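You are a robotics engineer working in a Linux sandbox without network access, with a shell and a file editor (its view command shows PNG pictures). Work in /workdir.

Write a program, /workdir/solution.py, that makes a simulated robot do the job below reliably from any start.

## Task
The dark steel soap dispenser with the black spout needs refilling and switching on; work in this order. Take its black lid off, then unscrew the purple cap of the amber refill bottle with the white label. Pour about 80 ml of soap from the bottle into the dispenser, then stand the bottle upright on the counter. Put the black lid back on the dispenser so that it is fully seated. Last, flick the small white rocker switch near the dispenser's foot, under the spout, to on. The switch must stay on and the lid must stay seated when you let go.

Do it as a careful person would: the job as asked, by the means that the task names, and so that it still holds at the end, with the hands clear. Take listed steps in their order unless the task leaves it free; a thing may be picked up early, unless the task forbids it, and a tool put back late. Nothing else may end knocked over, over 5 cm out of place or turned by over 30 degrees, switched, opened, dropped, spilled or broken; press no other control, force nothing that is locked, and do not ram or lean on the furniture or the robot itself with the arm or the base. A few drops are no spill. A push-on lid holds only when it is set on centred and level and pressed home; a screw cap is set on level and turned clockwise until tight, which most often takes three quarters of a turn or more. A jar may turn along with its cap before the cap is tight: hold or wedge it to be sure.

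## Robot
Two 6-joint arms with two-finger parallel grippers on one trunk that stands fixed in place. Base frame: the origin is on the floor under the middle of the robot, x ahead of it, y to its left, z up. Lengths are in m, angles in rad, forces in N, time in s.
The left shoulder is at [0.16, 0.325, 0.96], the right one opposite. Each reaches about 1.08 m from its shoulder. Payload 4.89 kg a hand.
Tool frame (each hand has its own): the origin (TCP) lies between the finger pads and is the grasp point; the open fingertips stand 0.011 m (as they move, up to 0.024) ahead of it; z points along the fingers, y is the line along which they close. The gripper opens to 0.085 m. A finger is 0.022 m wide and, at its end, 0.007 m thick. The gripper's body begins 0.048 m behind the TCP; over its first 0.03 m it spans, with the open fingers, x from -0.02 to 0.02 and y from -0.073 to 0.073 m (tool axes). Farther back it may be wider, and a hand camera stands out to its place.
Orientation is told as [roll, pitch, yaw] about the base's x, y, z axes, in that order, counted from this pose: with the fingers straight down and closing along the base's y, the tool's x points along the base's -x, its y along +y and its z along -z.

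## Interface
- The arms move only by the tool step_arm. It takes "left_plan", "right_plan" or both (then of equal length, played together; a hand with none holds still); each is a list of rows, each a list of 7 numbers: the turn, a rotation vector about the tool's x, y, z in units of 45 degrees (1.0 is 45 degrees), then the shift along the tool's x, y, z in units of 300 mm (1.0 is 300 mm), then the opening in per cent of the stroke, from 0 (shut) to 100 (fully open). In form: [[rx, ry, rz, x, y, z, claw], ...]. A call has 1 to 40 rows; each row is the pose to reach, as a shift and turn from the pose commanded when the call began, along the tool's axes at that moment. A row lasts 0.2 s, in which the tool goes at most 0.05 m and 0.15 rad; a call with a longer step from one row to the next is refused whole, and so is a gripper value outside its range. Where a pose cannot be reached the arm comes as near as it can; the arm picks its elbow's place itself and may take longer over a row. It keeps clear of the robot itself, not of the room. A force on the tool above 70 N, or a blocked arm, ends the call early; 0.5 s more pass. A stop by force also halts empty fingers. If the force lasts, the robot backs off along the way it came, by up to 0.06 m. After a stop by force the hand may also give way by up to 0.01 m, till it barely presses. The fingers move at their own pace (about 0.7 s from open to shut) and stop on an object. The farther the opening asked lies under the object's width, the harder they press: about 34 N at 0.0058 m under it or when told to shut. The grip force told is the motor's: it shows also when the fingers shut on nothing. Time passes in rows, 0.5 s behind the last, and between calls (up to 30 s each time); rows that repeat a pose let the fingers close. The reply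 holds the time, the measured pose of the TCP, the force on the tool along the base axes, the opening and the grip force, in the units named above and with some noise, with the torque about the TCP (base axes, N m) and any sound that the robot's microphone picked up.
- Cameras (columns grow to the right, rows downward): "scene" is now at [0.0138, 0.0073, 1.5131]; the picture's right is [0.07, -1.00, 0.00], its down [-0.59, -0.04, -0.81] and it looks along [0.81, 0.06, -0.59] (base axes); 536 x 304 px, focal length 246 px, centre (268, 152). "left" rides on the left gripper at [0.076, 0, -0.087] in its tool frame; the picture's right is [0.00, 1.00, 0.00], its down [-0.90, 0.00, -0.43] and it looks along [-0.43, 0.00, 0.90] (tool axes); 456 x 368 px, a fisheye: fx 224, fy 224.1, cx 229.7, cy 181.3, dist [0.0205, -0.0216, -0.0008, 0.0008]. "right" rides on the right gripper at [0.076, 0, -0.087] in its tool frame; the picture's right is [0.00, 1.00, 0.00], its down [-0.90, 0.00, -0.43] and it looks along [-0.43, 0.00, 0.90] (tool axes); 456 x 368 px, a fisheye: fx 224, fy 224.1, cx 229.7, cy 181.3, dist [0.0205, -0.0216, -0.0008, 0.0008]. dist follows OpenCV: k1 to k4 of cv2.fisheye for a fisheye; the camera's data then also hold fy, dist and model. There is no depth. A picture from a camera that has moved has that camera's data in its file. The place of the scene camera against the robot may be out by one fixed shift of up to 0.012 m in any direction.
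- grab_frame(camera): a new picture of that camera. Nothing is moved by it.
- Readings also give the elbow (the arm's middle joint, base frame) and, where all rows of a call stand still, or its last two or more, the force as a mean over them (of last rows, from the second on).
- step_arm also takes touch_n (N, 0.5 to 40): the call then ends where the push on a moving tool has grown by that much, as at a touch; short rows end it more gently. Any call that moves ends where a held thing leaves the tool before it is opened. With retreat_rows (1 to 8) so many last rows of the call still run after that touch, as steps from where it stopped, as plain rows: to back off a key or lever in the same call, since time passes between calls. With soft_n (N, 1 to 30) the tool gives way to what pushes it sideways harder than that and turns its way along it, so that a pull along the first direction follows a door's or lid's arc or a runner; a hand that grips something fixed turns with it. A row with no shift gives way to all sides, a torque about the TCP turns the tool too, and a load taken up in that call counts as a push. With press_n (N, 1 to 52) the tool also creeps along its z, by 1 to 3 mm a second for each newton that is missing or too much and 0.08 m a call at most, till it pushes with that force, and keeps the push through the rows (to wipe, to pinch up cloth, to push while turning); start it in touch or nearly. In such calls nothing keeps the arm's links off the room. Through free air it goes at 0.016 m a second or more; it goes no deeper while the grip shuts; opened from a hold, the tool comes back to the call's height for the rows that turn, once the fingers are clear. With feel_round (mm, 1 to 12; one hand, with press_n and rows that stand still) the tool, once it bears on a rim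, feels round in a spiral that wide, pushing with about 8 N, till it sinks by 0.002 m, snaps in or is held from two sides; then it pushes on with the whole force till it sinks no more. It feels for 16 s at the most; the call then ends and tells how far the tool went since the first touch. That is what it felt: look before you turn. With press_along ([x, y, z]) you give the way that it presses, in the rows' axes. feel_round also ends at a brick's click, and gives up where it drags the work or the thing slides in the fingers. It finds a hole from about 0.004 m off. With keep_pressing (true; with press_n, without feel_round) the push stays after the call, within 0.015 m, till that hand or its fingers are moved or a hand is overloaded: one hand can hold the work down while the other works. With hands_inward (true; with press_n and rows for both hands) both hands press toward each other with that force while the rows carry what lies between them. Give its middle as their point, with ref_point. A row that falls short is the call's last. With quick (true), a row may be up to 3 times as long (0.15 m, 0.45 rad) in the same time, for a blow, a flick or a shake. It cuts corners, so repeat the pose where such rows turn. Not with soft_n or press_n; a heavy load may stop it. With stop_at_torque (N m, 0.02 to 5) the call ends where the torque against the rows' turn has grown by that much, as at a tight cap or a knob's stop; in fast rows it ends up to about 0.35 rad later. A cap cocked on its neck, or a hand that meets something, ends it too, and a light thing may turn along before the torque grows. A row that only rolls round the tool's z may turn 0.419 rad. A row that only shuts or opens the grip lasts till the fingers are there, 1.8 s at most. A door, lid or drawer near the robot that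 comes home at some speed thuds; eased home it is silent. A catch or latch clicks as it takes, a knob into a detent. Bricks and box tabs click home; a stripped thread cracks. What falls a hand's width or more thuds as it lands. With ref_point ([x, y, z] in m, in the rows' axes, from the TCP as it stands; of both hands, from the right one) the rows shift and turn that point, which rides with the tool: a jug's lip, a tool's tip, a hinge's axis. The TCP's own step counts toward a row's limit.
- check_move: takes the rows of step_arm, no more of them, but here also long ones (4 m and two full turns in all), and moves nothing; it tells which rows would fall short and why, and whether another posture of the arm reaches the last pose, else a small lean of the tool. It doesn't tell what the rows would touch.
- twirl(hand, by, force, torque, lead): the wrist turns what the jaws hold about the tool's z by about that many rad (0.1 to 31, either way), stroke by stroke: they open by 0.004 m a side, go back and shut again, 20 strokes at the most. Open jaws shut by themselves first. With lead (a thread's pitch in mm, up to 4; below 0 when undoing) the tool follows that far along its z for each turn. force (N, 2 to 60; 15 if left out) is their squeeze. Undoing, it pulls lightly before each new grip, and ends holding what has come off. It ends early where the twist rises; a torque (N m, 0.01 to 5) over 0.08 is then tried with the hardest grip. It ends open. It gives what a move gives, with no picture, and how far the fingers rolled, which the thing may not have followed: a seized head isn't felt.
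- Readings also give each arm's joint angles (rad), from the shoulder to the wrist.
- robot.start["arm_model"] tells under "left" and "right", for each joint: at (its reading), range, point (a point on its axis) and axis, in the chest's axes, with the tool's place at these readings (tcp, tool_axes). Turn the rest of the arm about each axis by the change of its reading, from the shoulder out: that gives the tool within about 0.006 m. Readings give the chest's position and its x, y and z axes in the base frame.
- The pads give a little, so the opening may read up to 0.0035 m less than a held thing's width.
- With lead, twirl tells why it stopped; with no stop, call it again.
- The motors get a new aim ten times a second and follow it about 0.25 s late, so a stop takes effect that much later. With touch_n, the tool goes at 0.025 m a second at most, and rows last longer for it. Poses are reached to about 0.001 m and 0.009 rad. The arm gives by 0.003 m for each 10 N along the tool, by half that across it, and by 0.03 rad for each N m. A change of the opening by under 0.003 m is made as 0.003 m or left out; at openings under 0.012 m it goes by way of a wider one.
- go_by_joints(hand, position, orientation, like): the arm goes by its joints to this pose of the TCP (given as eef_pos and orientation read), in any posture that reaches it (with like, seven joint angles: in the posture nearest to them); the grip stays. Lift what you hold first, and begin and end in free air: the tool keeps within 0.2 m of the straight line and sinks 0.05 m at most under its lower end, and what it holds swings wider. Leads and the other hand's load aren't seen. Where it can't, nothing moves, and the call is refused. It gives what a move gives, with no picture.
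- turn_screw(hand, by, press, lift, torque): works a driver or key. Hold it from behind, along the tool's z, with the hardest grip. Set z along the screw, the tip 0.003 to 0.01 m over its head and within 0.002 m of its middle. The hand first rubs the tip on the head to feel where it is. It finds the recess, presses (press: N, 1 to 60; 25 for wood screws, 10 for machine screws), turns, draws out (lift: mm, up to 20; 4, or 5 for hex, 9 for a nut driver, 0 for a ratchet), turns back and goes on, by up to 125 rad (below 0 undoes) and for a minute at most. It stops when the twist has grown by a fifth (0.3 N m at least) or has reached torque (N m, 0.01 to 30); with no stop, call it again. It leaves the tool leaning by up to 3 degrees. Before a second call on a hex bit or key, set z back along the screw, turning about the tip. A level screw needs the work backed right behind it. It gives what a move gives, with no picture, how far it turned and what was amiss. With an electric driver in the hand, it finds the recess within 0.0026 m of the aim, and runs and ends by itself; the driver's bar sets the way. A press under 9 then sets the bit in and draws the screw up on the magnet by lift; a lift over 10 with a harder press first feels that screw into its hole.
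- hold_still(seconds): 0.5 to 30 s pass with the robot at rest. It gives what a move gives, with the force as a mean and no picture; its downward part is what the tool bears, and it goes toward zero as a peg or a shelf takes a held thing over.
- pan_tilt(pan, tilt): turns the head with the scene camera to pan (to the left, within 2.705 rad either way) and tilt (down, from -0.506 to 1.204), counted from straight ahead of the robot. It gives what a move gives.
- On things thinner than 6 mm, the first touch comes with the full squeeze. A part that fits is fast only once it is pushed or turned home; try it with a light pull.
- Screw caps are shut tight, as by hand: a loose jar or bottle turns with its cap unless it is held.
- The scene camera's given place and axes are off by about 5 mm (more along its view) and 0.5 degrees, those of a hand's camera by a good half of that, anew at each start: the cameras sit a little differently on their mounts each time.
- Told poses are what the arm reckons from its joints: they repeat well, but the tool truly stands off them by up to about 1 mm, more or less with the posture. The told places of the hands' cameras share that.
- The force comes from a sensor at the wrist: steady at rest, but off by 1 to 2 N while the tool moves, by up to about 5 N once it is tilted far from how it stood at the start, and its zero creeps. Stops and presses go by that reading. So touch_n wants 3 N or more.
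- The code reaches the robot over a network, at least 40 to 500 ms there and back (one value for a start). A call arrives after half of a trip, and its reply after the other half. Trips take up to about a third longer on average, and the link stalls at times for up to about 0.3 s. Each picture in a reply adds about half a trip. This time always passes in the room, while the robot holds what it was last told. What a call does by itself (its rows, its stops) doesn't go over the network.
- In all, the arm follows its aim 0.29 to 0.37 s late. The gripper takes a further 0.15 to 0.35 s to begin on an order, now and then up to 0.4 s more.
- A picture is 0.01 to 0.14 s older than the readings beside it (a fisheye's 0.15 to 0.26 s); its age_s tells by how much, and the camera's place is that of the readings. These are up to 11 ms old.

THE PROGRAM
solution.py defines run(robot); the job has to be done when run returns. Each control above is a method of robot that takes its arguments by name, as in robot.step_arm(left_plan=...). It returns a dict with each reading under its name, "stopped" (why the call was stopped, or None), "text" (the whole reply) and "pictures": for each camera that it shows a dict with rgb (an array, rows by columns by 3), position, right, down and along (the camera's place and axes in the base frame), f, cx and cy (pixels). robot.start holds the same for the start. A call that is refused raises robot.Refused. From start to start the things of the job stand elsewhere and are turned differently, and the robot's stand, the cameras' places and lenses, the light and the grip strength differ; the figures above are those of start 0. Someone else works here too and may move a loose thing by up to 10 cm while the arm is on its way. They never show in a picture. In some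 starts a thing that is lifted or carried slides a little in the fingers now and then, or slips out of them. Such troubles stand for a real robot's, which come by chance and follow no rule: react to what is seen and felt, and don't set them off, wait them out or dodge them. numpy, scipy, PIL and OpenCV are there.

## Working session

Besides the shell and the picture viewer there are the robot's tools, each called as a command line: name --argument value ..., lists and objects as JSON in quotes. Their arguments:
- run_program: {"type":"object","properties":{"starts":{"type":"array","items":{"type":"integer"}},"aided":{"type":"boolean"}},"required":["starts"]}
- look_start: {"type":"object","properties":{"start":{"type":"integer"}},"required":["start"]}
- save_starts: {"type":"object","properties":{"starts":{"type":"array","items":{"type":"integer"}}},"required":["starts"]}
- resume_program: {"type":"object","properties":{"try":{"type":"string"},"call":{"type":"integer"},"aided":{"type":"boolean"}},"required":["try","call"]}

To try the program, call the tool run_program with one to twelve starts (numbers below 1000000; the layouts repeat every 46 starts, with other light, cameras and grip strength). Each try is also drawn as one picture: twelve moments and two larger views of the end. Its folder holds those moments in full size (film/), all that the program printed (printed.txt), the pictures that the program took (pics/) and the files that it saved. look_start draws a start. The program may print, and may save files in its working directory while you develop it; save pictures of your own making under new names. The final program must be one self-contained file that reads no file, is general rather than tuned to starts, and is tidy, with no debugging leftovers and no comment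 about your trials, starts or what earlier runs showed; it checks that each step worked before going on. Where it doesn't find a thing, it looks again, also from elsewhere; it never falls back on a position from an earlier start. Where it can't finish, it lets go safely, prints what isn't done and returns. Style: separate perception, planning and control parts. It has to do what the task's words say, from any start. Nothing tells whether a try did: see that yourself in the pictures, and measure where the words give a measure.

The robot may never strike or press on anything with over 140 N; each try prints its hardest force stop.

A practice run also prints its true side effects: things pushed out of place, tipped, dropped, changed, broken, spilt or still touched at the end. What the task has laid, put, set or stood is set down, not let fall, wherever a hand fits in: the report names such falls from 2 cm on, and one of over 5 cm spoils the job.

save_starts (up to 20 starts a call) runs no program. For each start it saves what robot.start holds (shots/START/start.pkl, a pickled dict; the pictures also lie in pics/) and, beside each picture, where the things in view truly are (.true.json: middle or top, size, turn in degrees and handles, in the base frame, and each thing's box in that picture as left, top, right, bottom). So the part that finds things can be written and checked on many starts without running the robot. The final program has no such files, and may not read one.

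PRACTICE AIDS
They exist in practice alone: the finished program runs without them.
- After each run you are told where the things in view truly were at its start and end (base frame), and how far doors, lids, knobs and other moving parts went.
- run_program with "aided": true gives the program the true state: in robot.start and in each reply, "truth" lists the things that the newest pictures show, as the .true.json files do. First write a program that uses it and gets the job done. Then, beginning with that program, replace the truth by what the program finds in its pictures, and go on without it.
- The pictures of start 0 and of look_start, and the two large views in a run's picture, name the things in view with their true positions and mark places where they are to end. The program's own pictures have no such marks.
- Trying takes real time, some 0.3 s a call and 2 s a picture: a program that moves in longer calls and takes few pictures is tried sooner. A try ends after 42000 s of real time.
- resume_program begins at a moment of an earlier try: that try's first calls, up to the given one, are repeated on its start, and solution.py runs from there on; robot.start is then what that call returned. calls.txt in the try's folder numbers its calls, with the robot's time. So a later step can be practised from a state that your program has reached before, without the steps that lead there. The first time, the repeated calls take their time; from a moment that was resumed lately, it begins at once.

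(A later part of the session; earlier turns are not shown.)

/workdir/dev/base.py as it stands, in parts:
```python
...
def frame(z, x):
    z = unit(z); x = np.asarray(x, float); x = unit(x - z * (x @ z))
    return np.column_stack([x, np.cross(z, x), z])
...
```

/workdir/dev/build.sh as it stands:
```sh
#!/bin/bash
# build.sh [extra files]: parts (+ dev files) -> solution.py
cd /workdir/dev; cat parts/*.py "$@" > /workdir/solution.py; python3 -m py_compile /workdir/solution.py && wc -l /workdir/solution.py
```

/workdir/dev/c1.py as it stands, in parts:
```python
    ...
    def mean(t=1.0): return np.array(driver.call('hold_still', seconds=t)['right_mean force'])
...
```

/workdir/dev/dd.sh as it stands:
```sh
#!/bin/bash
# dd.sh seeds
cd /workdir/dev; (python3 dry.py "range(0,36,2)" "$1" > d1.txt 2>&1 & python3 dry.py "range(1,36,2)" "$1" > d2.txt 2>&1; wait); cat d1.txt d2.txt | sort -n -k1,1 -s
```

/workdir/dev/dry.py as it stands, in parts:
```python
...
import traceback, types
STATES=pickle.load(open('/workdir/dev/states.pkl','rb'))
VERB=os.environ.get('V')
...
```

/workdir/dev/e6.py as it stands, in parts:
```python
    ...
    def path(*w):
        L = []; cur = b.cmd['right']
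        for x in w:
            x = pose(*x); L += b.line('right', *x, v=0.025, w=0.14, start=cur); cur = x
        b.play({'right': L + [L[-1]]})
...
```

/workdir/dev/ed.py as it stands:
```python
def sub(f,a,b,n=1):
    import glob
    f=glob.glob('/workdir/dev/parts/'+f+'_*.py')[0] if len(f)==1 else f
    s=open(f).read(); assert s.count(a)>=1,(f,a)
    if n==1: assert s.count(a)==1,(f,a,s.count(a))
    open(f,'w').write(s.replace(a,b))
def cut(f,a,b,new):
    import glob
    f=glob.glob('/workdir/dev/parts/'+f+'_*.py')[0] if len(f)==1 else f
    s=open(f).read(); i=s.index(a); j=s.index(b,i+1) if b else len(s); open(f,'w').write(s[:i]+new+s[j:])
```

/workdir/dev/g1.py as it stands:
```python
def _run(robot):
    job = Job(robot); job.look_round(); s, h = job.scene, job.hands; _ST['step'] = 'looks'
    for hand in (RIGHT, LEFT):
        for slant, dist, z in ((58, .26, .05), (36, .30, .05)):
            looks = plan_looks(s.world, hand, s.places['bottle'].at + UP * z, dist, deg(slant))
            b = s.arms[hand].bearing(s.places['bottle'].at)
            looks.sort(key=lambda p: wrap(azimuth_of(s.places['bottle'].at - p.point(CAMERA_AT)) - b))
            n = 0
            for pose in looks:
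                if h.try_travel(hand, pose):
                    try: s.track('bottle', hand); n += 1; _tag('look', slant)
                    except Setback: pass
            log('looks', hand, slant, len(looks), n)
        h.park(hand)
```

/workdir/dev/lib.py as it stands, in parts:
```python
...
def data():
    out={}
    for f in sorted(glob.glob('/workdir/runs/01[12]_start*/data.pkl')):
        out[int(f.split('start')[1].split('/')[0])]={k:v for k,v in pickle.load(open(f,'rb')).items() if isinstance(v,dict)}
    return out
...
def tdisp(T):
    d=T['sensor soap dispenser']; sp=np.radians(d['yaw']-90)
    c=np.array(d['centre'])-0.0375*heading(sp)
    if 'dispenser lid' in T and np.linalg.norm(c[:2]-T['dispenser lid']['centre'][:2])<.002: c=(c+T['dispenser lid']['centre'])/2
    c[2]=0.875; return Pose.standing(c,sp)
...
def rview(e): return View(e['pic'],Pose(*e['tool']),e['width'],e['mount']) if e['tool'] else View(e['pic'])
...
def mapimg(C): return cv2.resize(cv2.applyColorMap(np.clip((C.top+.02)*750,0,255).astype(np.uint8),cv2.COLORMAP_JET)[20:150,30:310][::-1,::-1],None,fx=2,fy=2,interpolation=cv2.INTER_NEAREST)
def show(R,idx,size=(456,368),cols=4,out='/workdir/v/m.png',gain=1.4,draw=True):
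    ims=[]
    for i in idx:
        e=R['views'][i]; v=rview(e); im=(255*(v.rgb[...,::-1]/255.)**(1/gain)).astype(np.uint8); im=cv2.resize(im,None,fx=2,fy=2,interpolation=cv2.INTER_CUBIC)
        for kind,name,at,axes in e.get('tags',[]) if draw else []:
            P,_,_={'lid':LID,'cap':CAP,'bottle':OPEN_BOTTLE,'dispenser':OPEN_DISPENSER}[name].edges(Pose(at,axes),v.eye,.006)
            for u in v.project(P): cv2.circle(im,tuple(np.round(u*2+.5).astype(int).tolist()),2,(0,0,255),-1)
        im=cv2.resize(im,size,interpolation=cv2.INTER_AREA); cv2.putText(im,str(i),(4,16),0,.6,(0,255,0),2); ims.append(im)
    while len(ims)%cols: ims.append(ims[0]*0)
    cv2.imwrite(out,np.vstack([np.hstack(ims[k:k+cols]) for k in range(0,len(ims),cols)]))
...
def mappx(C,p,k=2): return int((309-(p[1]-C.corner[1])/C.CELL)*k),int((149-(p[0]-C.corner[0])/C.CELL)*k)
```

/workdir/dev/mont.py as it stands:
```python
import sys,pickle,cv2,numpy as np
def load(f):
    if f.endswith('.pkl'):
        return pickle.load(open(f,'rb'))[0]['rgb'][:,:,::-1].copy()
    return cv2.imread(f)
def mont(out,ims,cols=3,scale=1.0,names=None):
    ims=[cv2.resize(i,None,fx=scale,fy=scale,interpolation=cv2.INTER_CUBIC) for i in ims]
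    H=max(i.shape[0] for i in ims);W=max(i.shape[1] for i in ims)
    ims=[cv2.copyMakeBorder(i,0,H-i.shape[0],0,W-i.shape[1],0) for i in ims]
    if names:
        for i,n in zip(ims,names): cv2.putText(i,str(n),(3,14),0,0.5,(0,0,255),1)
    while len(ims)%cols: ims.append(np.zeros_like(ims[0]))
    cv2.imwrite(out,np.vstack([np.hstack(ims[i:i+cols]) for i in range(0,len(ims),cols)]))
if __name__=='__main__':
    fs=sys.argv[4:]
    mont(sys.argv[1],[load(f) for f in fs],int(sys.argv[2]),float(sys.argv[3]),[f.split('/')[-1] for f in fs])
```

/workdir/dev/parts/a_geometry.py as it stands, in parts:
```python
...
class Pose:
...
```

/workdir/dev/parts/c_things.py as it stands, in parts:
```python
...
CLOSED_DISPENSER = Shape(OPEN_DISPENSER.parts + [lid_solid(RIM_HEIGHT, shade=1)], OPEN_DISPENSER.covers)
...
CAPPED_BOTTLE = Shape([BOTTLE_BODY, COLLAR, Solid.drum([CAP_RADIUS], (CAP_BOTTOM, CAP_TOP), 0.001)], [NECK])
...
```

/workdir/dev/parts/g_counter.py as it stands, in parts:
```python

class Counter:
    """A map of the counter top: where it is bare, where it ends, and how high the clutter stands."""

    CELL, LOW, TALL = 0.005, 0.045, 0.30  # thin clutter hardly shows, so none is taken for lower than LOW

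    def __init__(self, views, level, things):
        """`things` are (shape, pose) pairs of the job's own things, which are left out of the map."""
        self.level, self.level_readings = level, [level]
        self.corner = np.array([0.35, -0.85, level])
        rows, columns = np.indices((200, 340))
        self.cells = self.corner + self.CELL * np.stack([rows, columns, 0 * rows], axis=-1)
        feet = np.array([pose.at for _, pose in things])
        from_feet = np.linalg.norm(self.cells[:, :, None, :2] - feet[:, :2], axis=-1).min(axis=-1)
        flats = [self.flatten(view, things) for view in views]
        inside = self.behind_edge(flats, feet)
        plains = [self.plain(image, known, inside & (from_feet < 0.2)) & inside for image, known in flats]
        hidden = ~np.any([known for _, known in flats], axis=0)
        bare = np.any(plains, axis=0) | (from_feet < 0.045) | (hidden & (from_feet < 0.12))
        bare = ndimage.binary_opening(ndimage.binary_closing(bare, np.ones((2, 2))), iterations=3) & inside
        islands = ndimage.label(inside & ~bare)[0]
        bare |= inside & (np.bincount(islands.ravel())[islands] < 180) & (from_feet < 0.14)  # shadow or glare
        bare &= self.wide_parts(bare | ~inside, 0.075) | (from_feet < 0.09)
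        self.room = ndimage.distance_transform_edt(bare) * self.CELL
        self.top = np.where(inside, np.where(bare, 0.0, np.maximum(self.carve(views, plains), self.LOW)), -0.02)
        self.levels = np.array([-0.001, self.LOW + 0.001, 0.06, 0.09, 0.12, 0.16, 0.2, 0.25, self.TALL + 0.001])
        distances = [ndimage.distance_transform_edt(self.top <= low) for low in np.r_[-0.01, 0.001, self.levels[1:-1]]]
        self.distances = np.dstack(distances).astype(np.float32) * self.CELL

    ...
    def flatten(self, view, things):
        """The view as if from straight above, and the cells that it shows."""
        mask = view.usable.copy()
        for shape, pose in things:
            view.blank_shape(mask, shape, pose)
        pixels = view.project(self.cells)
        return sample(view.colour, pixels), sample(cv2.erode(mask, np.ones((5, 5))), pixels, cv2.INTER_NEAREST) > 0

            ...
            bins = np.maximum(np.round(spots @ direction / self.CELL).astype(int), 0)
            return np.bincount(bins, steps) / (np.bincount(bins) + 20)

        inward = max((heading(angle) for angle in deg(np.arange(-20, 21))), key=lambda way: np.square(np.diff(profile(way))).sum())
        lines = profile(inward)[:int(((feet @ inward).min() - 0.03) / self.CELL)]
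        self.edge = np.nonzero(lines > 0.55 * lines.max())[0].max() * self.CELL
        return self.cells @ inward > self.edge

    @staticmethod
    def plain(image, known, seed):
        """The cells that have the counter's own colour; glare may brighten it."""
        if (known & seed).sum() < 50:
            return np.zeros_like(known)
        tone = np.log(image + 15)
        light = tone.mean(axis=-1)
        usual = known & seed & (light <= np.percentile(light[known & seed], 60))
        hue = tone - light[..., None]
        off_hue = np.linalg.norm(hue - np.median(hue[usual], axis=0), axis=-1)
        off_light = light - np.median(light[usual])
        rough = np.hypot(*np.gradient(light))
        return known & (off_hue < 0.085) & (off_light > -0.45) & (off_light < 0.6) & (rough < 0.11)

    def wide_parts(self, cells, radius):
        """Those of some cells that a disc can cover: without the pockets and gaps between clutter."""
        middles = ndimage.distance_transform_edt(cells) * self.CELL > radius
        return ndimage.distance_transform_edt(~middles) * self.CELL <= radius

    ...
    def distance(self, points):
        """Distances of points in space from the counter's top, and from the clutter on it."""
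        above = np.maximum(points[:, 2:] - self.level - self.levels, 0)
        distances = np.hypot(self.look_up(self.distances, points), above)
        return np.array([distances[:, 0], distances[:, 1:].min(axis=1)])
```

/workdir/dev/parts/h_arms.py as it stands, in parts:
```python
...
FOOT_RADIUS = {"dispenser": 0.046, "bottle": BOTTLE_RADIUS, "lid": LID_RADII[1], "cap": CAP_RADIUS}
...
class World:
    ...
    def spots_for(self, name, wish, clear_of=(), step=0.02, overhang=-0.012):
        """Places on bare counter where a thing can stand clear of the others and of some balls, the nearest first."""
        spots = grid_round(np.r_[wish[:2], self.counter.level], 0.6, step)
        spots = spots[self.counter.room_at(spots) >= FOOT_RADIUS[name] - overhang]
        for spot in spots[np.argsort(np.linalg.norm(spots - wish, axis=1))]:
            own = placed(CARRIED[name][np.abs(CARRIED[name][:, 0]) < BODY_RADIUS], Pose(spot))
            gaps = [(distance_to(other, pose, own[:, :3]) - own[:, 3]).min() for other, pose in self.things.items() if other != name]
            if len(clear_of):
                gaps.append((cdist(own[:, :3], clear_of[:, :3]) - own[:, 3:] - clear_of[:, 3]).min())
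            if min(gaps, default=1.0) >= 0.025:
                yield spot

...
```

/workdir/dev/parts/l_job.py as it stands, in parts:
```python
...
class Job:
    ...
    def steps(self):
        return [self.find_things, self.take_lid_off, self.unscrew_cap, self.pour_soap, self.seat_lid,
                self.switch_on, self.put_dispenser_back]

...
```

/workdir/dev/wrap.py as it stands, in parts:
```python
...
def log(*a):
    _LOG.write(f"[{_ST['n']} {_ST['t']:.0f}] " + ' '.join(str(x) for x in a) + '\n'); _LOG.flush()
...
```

```bash
cd /workdir/dev && cat > mkstates.py <<'E'
exec(open('lib.py').read())
S=pickle.load(open('states.pkl','rb')); ims=[]
for n in range(36):
    ds=[d for d in sorted(glob.glob(f'/workdir/runs/0[23]*_start{n}')) if int(d.split('/')[-1][:3])>=23 and os.path.exists(d+'/data.pkl')]
    for d in ds[::-1]:
        R=pickle.load(open(d+'/data.pkl','rb'))
        if R['views'] and R['views'][0]['n']<8 and R['views'][0].get('step') in ('find_things','look_round',None) and len(R['views'])>=5 and R['views'][4]['camera']=='scene' and R['views'][0]['camera']=='left': break
    else: print('none',n); continue
    views=[rview(e) for e in R['views'][:5]]
    st=S[n]; things=[(CAPPED_BOTTLE,Pose(*st['places']['bottle'])),(CLOSED_DISPENSER,Pose(*st['places']['dispenser']))]
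    C=Counter(views,st['counter']['level'],things); st['counter']=dict(C.__dict__)
    im=mapimg(C)
    for _,p in things: cv2.circle(im,mappx(C,p.at),13,(255,255,255),1)
    cv2.putText(im,str(n),(4,250),0,.6,(255,255,255),1)
    ims.append(cv2.resize(im,None,fx=.55,fy=.55,interpolation=cv2.INTER_AREA))
pickle.dump(S,open('states.pkl','wb'))
while len(ims)%5: ims.append(ims[0]*0)
cv2.imwrite('/workdir/v/m.png',np.vstack([np.hstack(ims[k:k+5]) for k in range(0,len(ims),5)]))
E
cp states.pkl states_old.pkl; time python3 mkstates.py
```

```text
real	0m13.787s
user	0m12.511s
sys	0m1.377s
```

View /workdir/v/m.png

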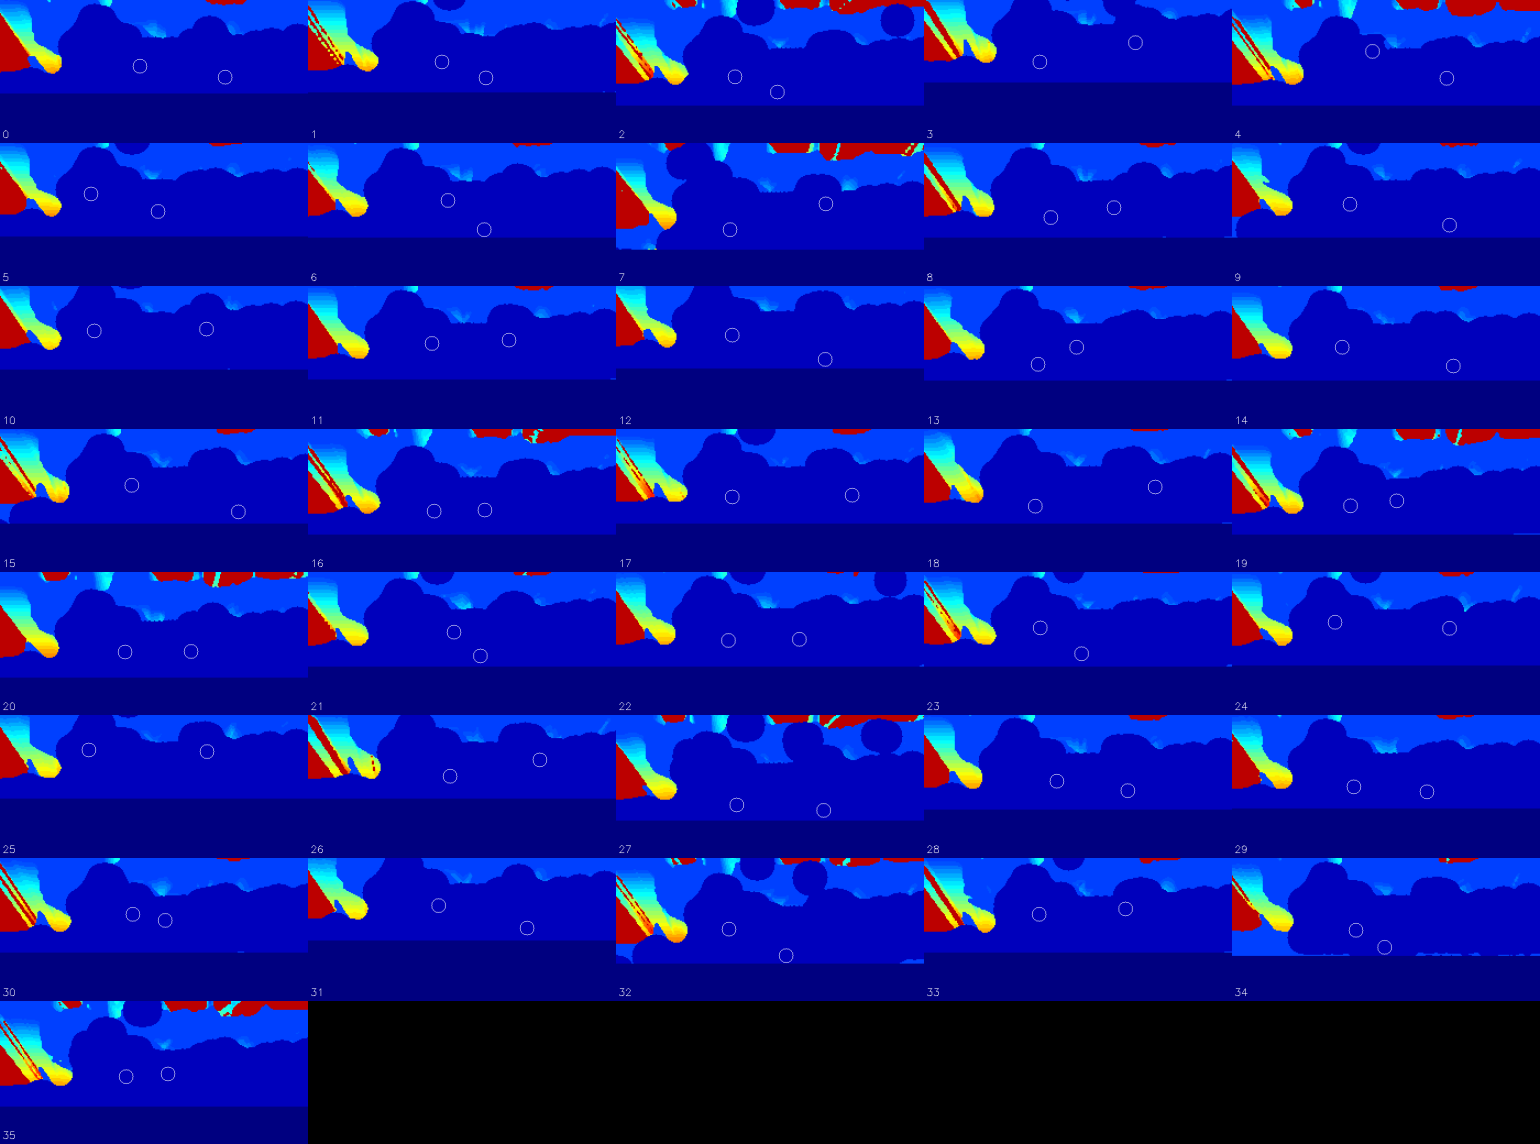

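```bash
cd /workdir/dev && cat > x7.py <<'E'
exec(open('lib.py').read())
S=pickle.load(open('states.pkl','rb'))
def survey_views(n):
    ds=[d for d in sorted(glob.glob(f'/workdir/runs/0[23]*_start{n}')) if int(d.split('/')[-1][:3])>=23 and os.path.exists(d+'/data.pkl')]
    for d in ds[::-1]:
        R=pickle.load(open(d+'/data.pkl','rb'))
        if R['views'] and R['views'][0]['n']<8 and len(R['views'])>=5 and R['views'][4]['camera']=='scene' and R['views'][0]['camera']=='left': return [rview(e) for e in R['views'][:5]]
if __name__=='__main__':
  rows=[]
  for n in (27,3,16):
    views=survey_views(n); st=S[n]; things=[(CAPPED_BOTTLE,Pose(*st['places']['bottle'])),(CLOSED_DISPENSER,Pose(*st['places']['dispenser']))]
    C=Counter(views,st['counter']['level'],things)
    feet=np.array([p.at for _,p in things]); ff=np.linalg.norm(C.cells[:,:,None,:2]-feet[:,:2],axis=-1).min(axis=-1)
    inside=C.top>-.01
    a=[];b=[]
    for v in views:
        im,known=C.flatten(v,things); pl=C.plain(im,known,inside&(ff<.2))
        cr=lambda x: cv2.resize(x[45:160,60:215][::-1,::-1],None,fx=2,fy=2,interpolation=cv2.INTER_NEAREST)
        a.append(cr(np.clip(im*known[...,None],0,255).astype(np.uint8)[...,::-1])); b.append(cr(np.dstack([known*100+pl*155]*3).astype(np.uint8)))
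    rows+=[np.hstack(a),np.hstack(b)]
  cv2.imwrite('/workdir/v/m.png',np.vstack(rows))
E
python3 x7.py
```

```text
(no output)
```

View /workdir/v/m.png

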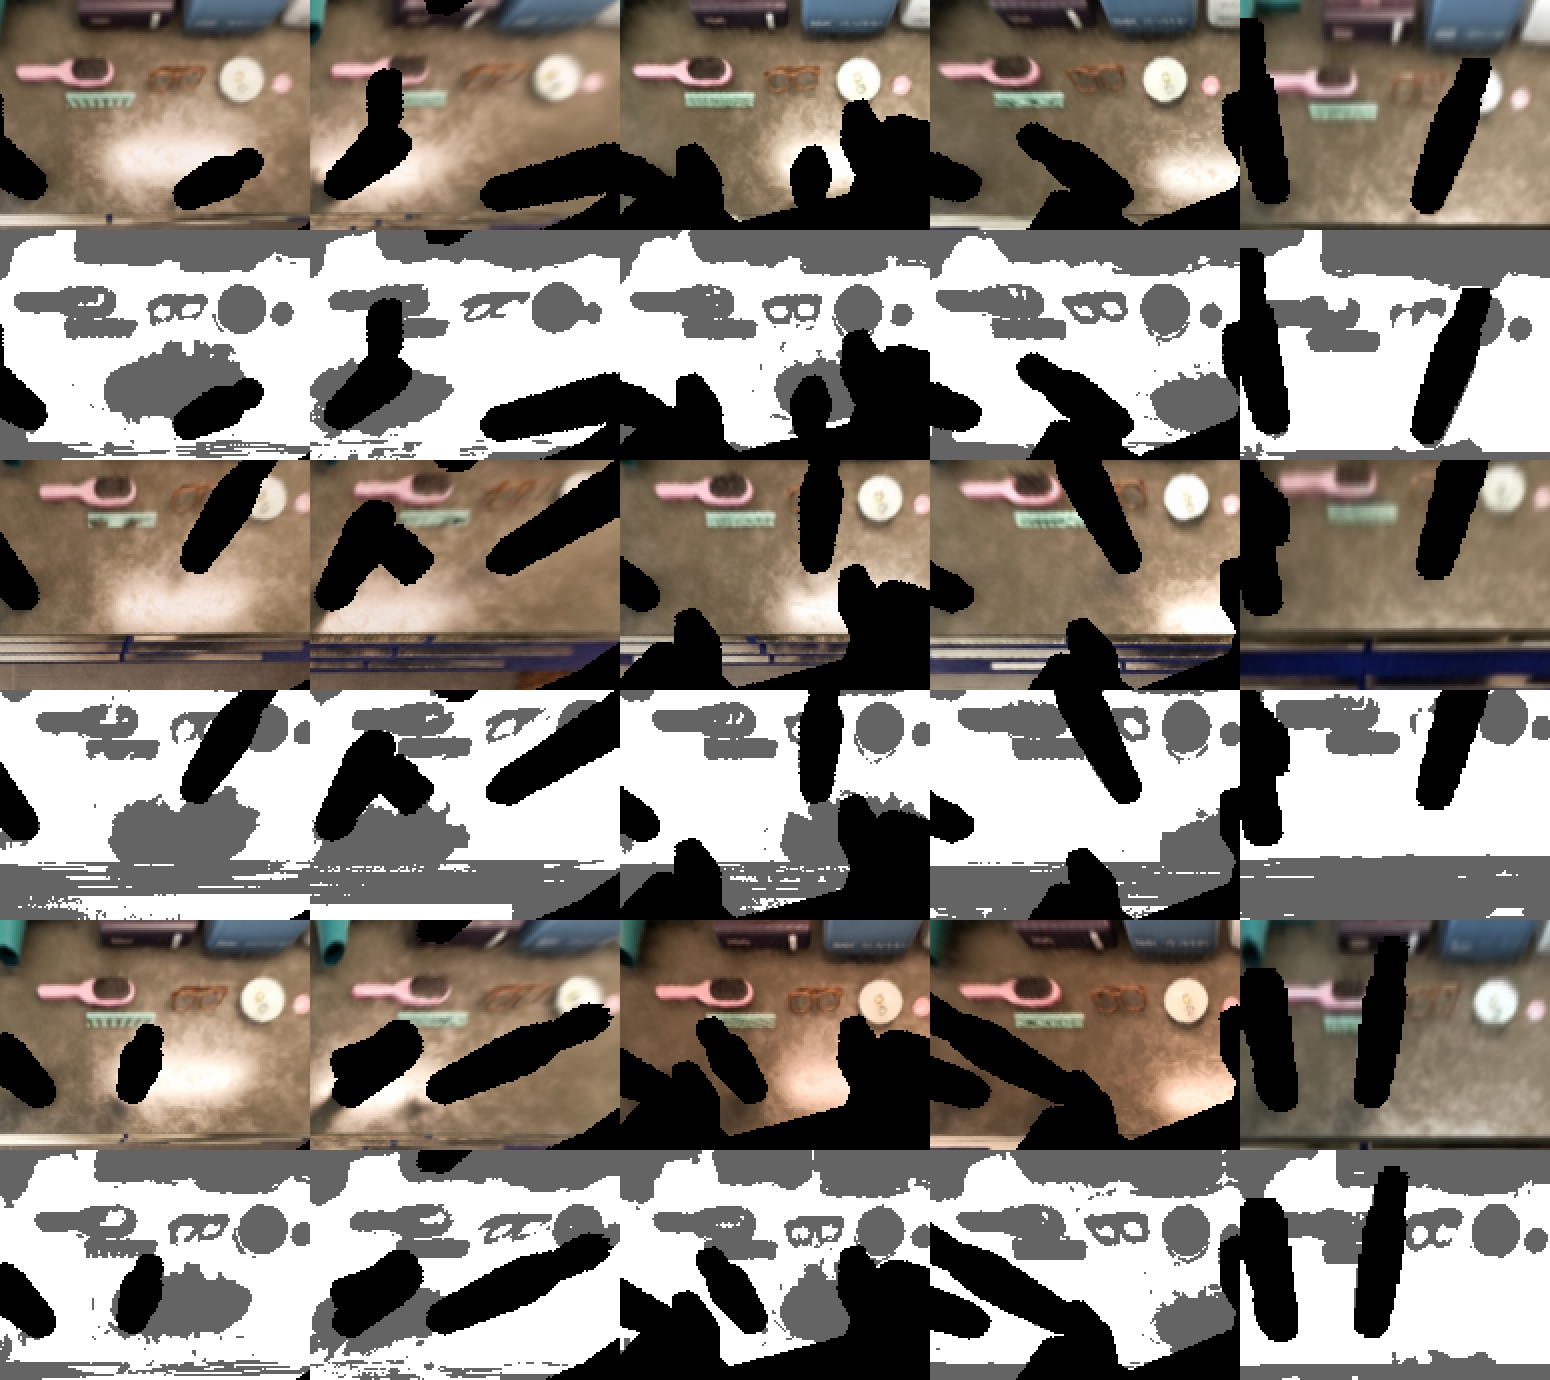

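```bash
cd /workdir/dev && cat > x6.py <<'E'
exec(open('ed.py').read())
cut('g','        plains = [self.plain','        self.room = ','''        plains = [self.plain(image, known & inside, from_feet < 0.2) for image, known in flats]
        hidden = ~np.any([known for _, known in flats], axis=0)
        bare = np.any(plains, axis=0) | (from_feet < 0.045) | (hidden & (from_feet < 0.12))
        bare = ndimage.binary_opening(ndimage.binary_closing(bare, np.ones((2, 2))), iterations=3)
        bare |= ndimage.binary_dilation(~inside, iterations=5)  # the edge itself gleams
        bare |= (patch_sizes(~bare) < 180) & (from_feet < 0.14)  # shadow or glare
        bare = (self.wide_parts(bare, 0.075) | (bare & (from_feet < 0.09))) & inside
        bare &= patch_sizes(bare) > bare.sum() / 4
''')
cut('g','    @staticmethod\n    def plain','    def wide_parts','''    def plain(self, image, known, seed):
        """The cells that have the counter's own colour, which glare may brighten, and do not lie within a thin frame."""
        if (known & seed).sum() < 50:
            return np.zeros_like(known)
        tone = np.log(image + 15)
        light = tone.mean(axis=-1)
        usual = known & seed & (light <= np.percentile(light[known & seed], 60))
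        hue = tone - light[..., None]
        off_hue = np.linalg.norm(hue - np.median(hue[usual], axis=0), axis=-1)
        off_light = light - np.median(light[usual])
        rough = np.hypot(*np.gradient(light))
        plain = known & (off_hue < 0.085) & (off_light > -0.45) & (off_light < 0.6) & (rough < 0.11)
        return plain & self.wide_parts(patch_sizes(known & ~plain) < 6, 0.03)

''')
sub('g','''class Counter:''','''def patch_sizes(cells):
    """For each marked cell the size of the patch that it belongs to; 0 for the others."""
    patches = ndimage.label(cells, np.ones((3, 3)))[0]
    return np.bincount(patches.ravel())[patches] * cells


class Counter:''')
E
python3 x6.py; sed -n 1,40p parts/g_counter.py; python3 mkstates.py
```

```text
def patch_sizes(cells):
    """For each marked cell the size of the patch that it belongs to; 0 for the others."""
    patches = ndimage.label(cells, np.ones((3, 3)))[0]
    return np.bincount(patches.ravel())[patches] * cells


class Counter:
    """A map of the counter top: where it is bare, where it ends, and how high the clutter stands."""

    CELL, LOW, TALL = 0.005, 0.045, 0.30  # thin clutter hardly shows, so none is taken for lower than LOW

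    def __init__(self, views, level, things):
        """`things` are (shape, pose) pairs of the job's own things, which are left out of the map."""
        self.level, self.level_readings = level, [level]
        self.corner = np.array([0.35, -0.85, level])
        rows, columns = np.indices((200, 340))
        self.cells = self.corner + self.CELL * np.stack([rows, columns, 0 * rows], axis=-1)
        feet = np.array([pose.at for _, pose in things])
        from_feet = np.linalg.norm(self.cells[:, :, None, :2] - feet[:, :2], axis=-1).min(axis=-1)
        flats = [self.flatten(view, things) for view in views]
        inside = self.behind_edge(flats, feet)
        plains = [self.plain(image, known & inside, from_feet < 0.2) for image, known in flats]
        hidden = ~np.any([known for _, known in flats], axis=0)
        bare = np.any(plains, axis=0) | (from_feet < 0.045) | (hidden & (from_feet < 0.12))
        bare = ndimage.binary_opening(ndimage.binary_closing(bare, np.ones((2, 2))), iterations=3)
        bare |= ndimage.binary_dilation(~inside, iterations=5)  # the edge itself gleams
        bare |= (patch_sizes(~bare) < 180) & (from_feet < 0.14)  # shadow or glare
        bare = (self.wide_parts(bare, 0.075) | (bare & (from_feet < 0.09))) & inside
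        bare &= patch_sizes(bare) > bare.sum() / 4
        self.room = ndimage.distance_transform_edt(bare) * self.CELL
        self.top = np.where(inside, np.where(bare, 0.0, np.maximum(self.carve(views, plains), self.LOW)), -0.02)
        self.levels = np.array([-0.001, self.LOW + 0.001, 0.06, 0.09, 0.12, 0.16, 0.2, 0.25, self.TALL + 0.001])
        distances = [ndimage.distance_transform_edt(self.top <= low) for low in np.r_[-0.01, 0.001, self.levels[1:-1]]]
        self.distances = np.dstack(distances).astype(np.float32) * self.CELL

    def note_level(self, level):
        self.level_readings.append(level)
        self.level = float(np.median(self.level_readings))
```

View /workdir/v/m.png

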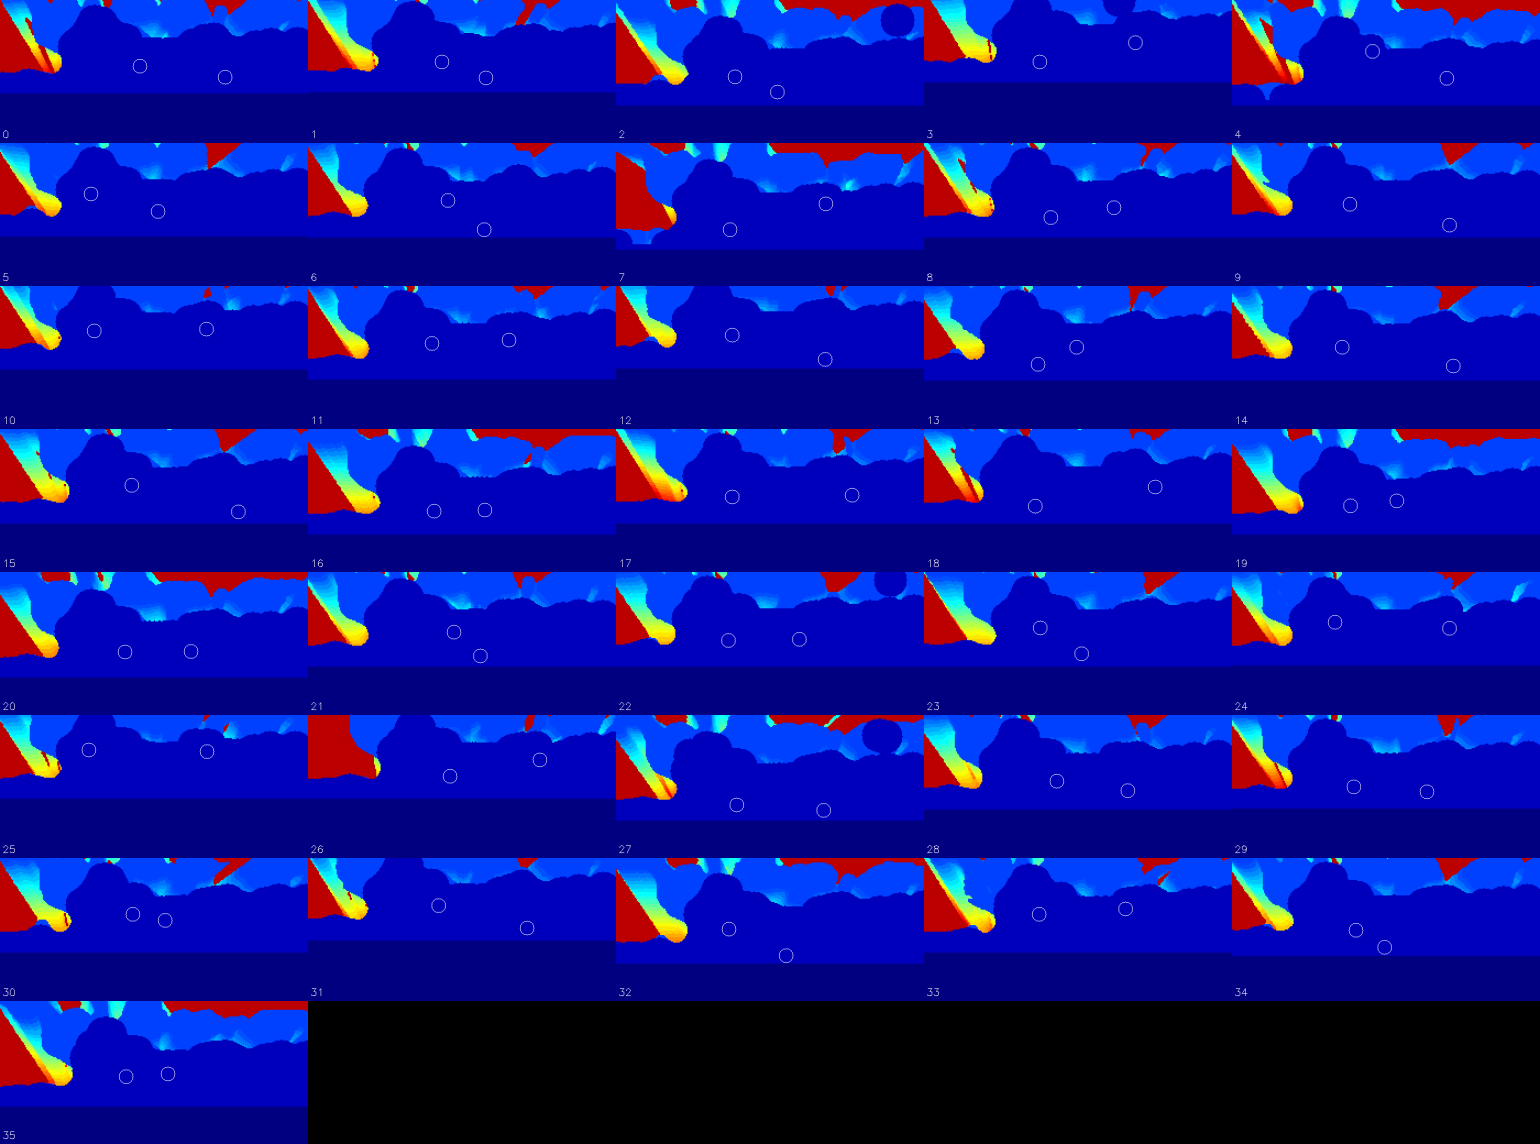

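```bash
cd /workdir/dev && cat > x6.py <<'E'
exec(open('ed.py').read())
sub('g','''        plain = known & (off_hue < 0.085) & (off_light > -0.45) & (off_light < 0.6) & (rough < 0.11)
        return plain & self.wide_parts(patch_sizes(known & ~plain) < 6, 0.03)
''','''        return known & (off_hue < 0.085) & (off_light > -0.45) & (off_light < 0.6) & (rough < 0.11)
''')
sub('g','''    def plain(self, image, known, seed):
        """The cells that have the counter's own colour, which glare may brighten, and do not lie within a thin frame."""''','''    @staticmethod
    def plain(image, known, seed):
        """The cells that have the counter's own colour; glare may brighten it."""''')
sub('g','''        bare = np.any(plains, axis=0) | (from_feet < 0.045)''','''        unframed = [plain & self.wide_parts(patch_sizes(known & inside & ~plain) < 6, 0.03) for plain, (_, known) in zip(plains, flats)]
        bare = np.any(unframed, axis=0) | (from_feet < 0.045)''')
E
python3 x6.py; python3 mkstates.py; Q=300 ./dd.sh "[0]"
```

```text
(no output)
```

View /workdir/v/m.png

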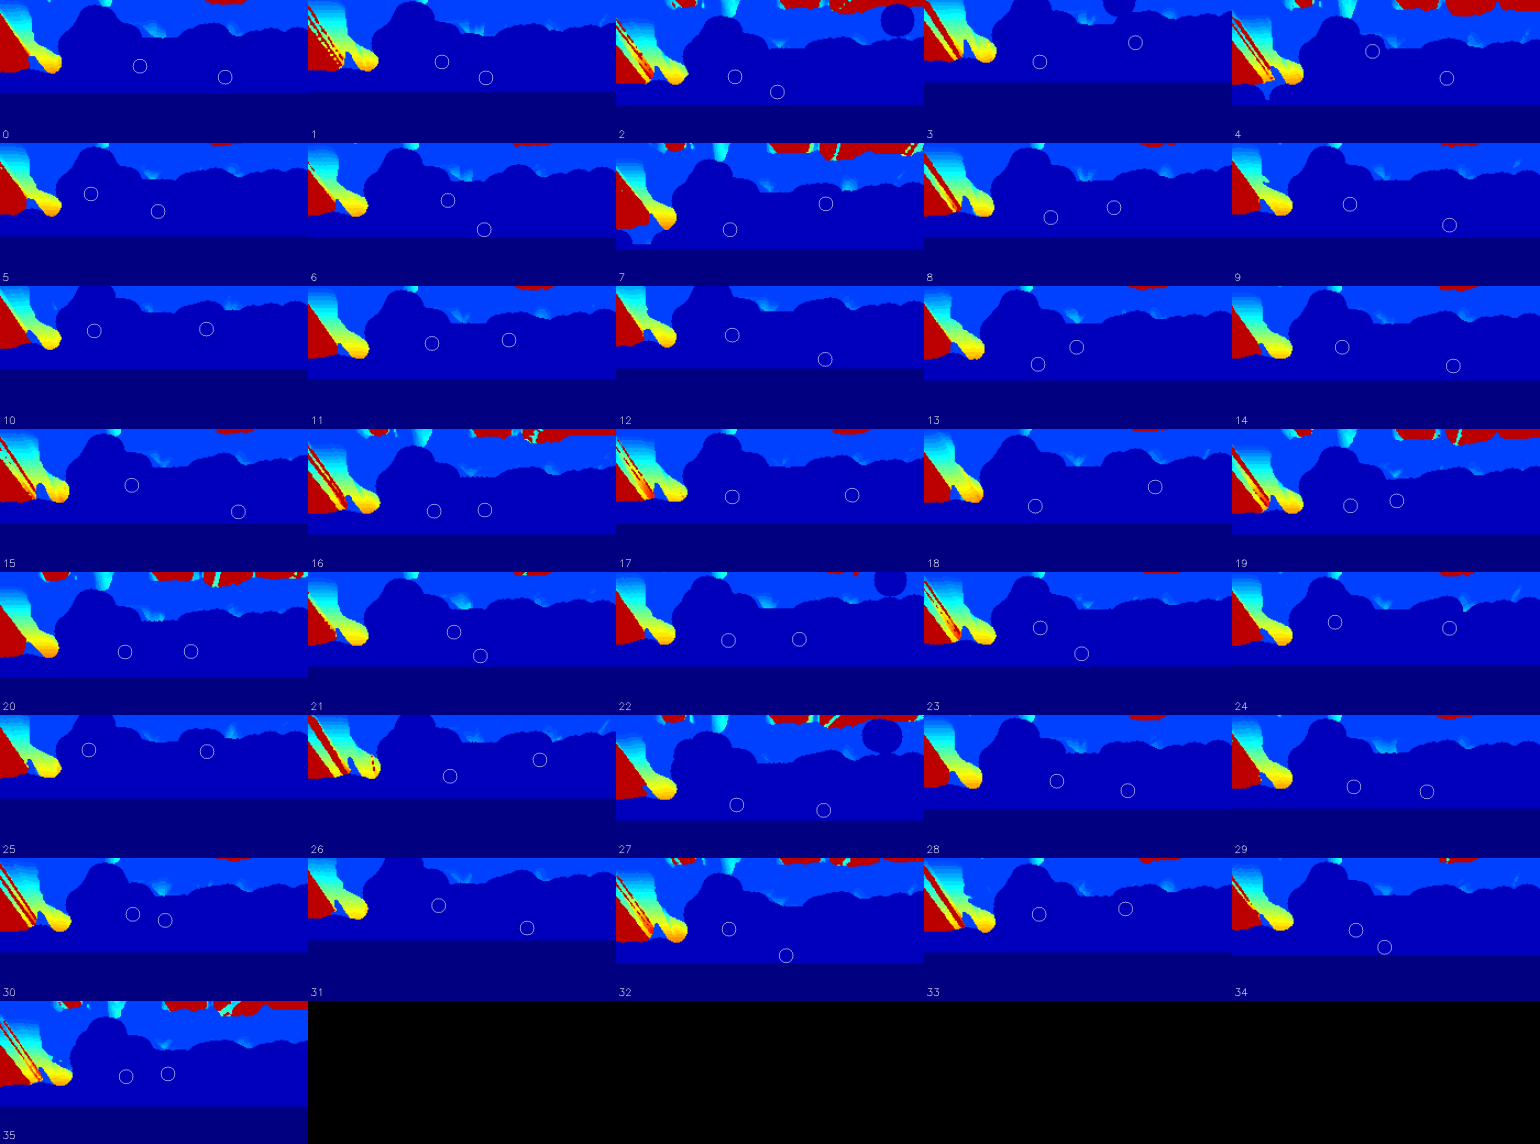

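```bash
cd /workdir/dev && cat > x6.py <<'E'
exec(open('ed.py').read())
sub('h','''        for spot in spots[np.argsort(np.linalg.norm(spots - wish, axis=1))]:''','''        crowding = np.maximum(FOOT_RADIUS[name] + 0.04 - self.counter.distance(spots)[1], 0)
        for spot in spots[np.argsort(np.linalg.norm(spots - wish, axis=1) + 3 * crowding)]:''')
sub('h','''clear of the others and of some balls, the nearest first."""''','''clear of the others and of some balls,
        the nearest and least crowded first."""''')
E
python3 x6.py; time Q=300 ./dd.sh "range(0,4)"
```

```text
4 3 896  d(4,45) b(13,-9) |unsc b(35,27) |pour b(42,-7) |seat NUDGE lid [-0.07  0.07] |swit poke58 |put_ d(4,-45) {('right', 'bottle'): (-0.004, 'switch_on', 'switch_on')}
10 3 892  d(7,-0) NUDGE dispenser [0.06 0.02] SETBACK no room to reach the dispenser ['grasp', 'approach'] |take d(7,90) |unsc b(31,21) |pour b(31,-11) |seat |swit d(0,-45) poke-65 |put_ d(13,-30) AWAY [0.   0.25] 
real	3m41.933s
user	5m56.848s
sys	0m0.281s
```

```bash
cd /workdir/dev && ./build.sh wrap.py
```

```text
2270 /workdir/solution.py
```

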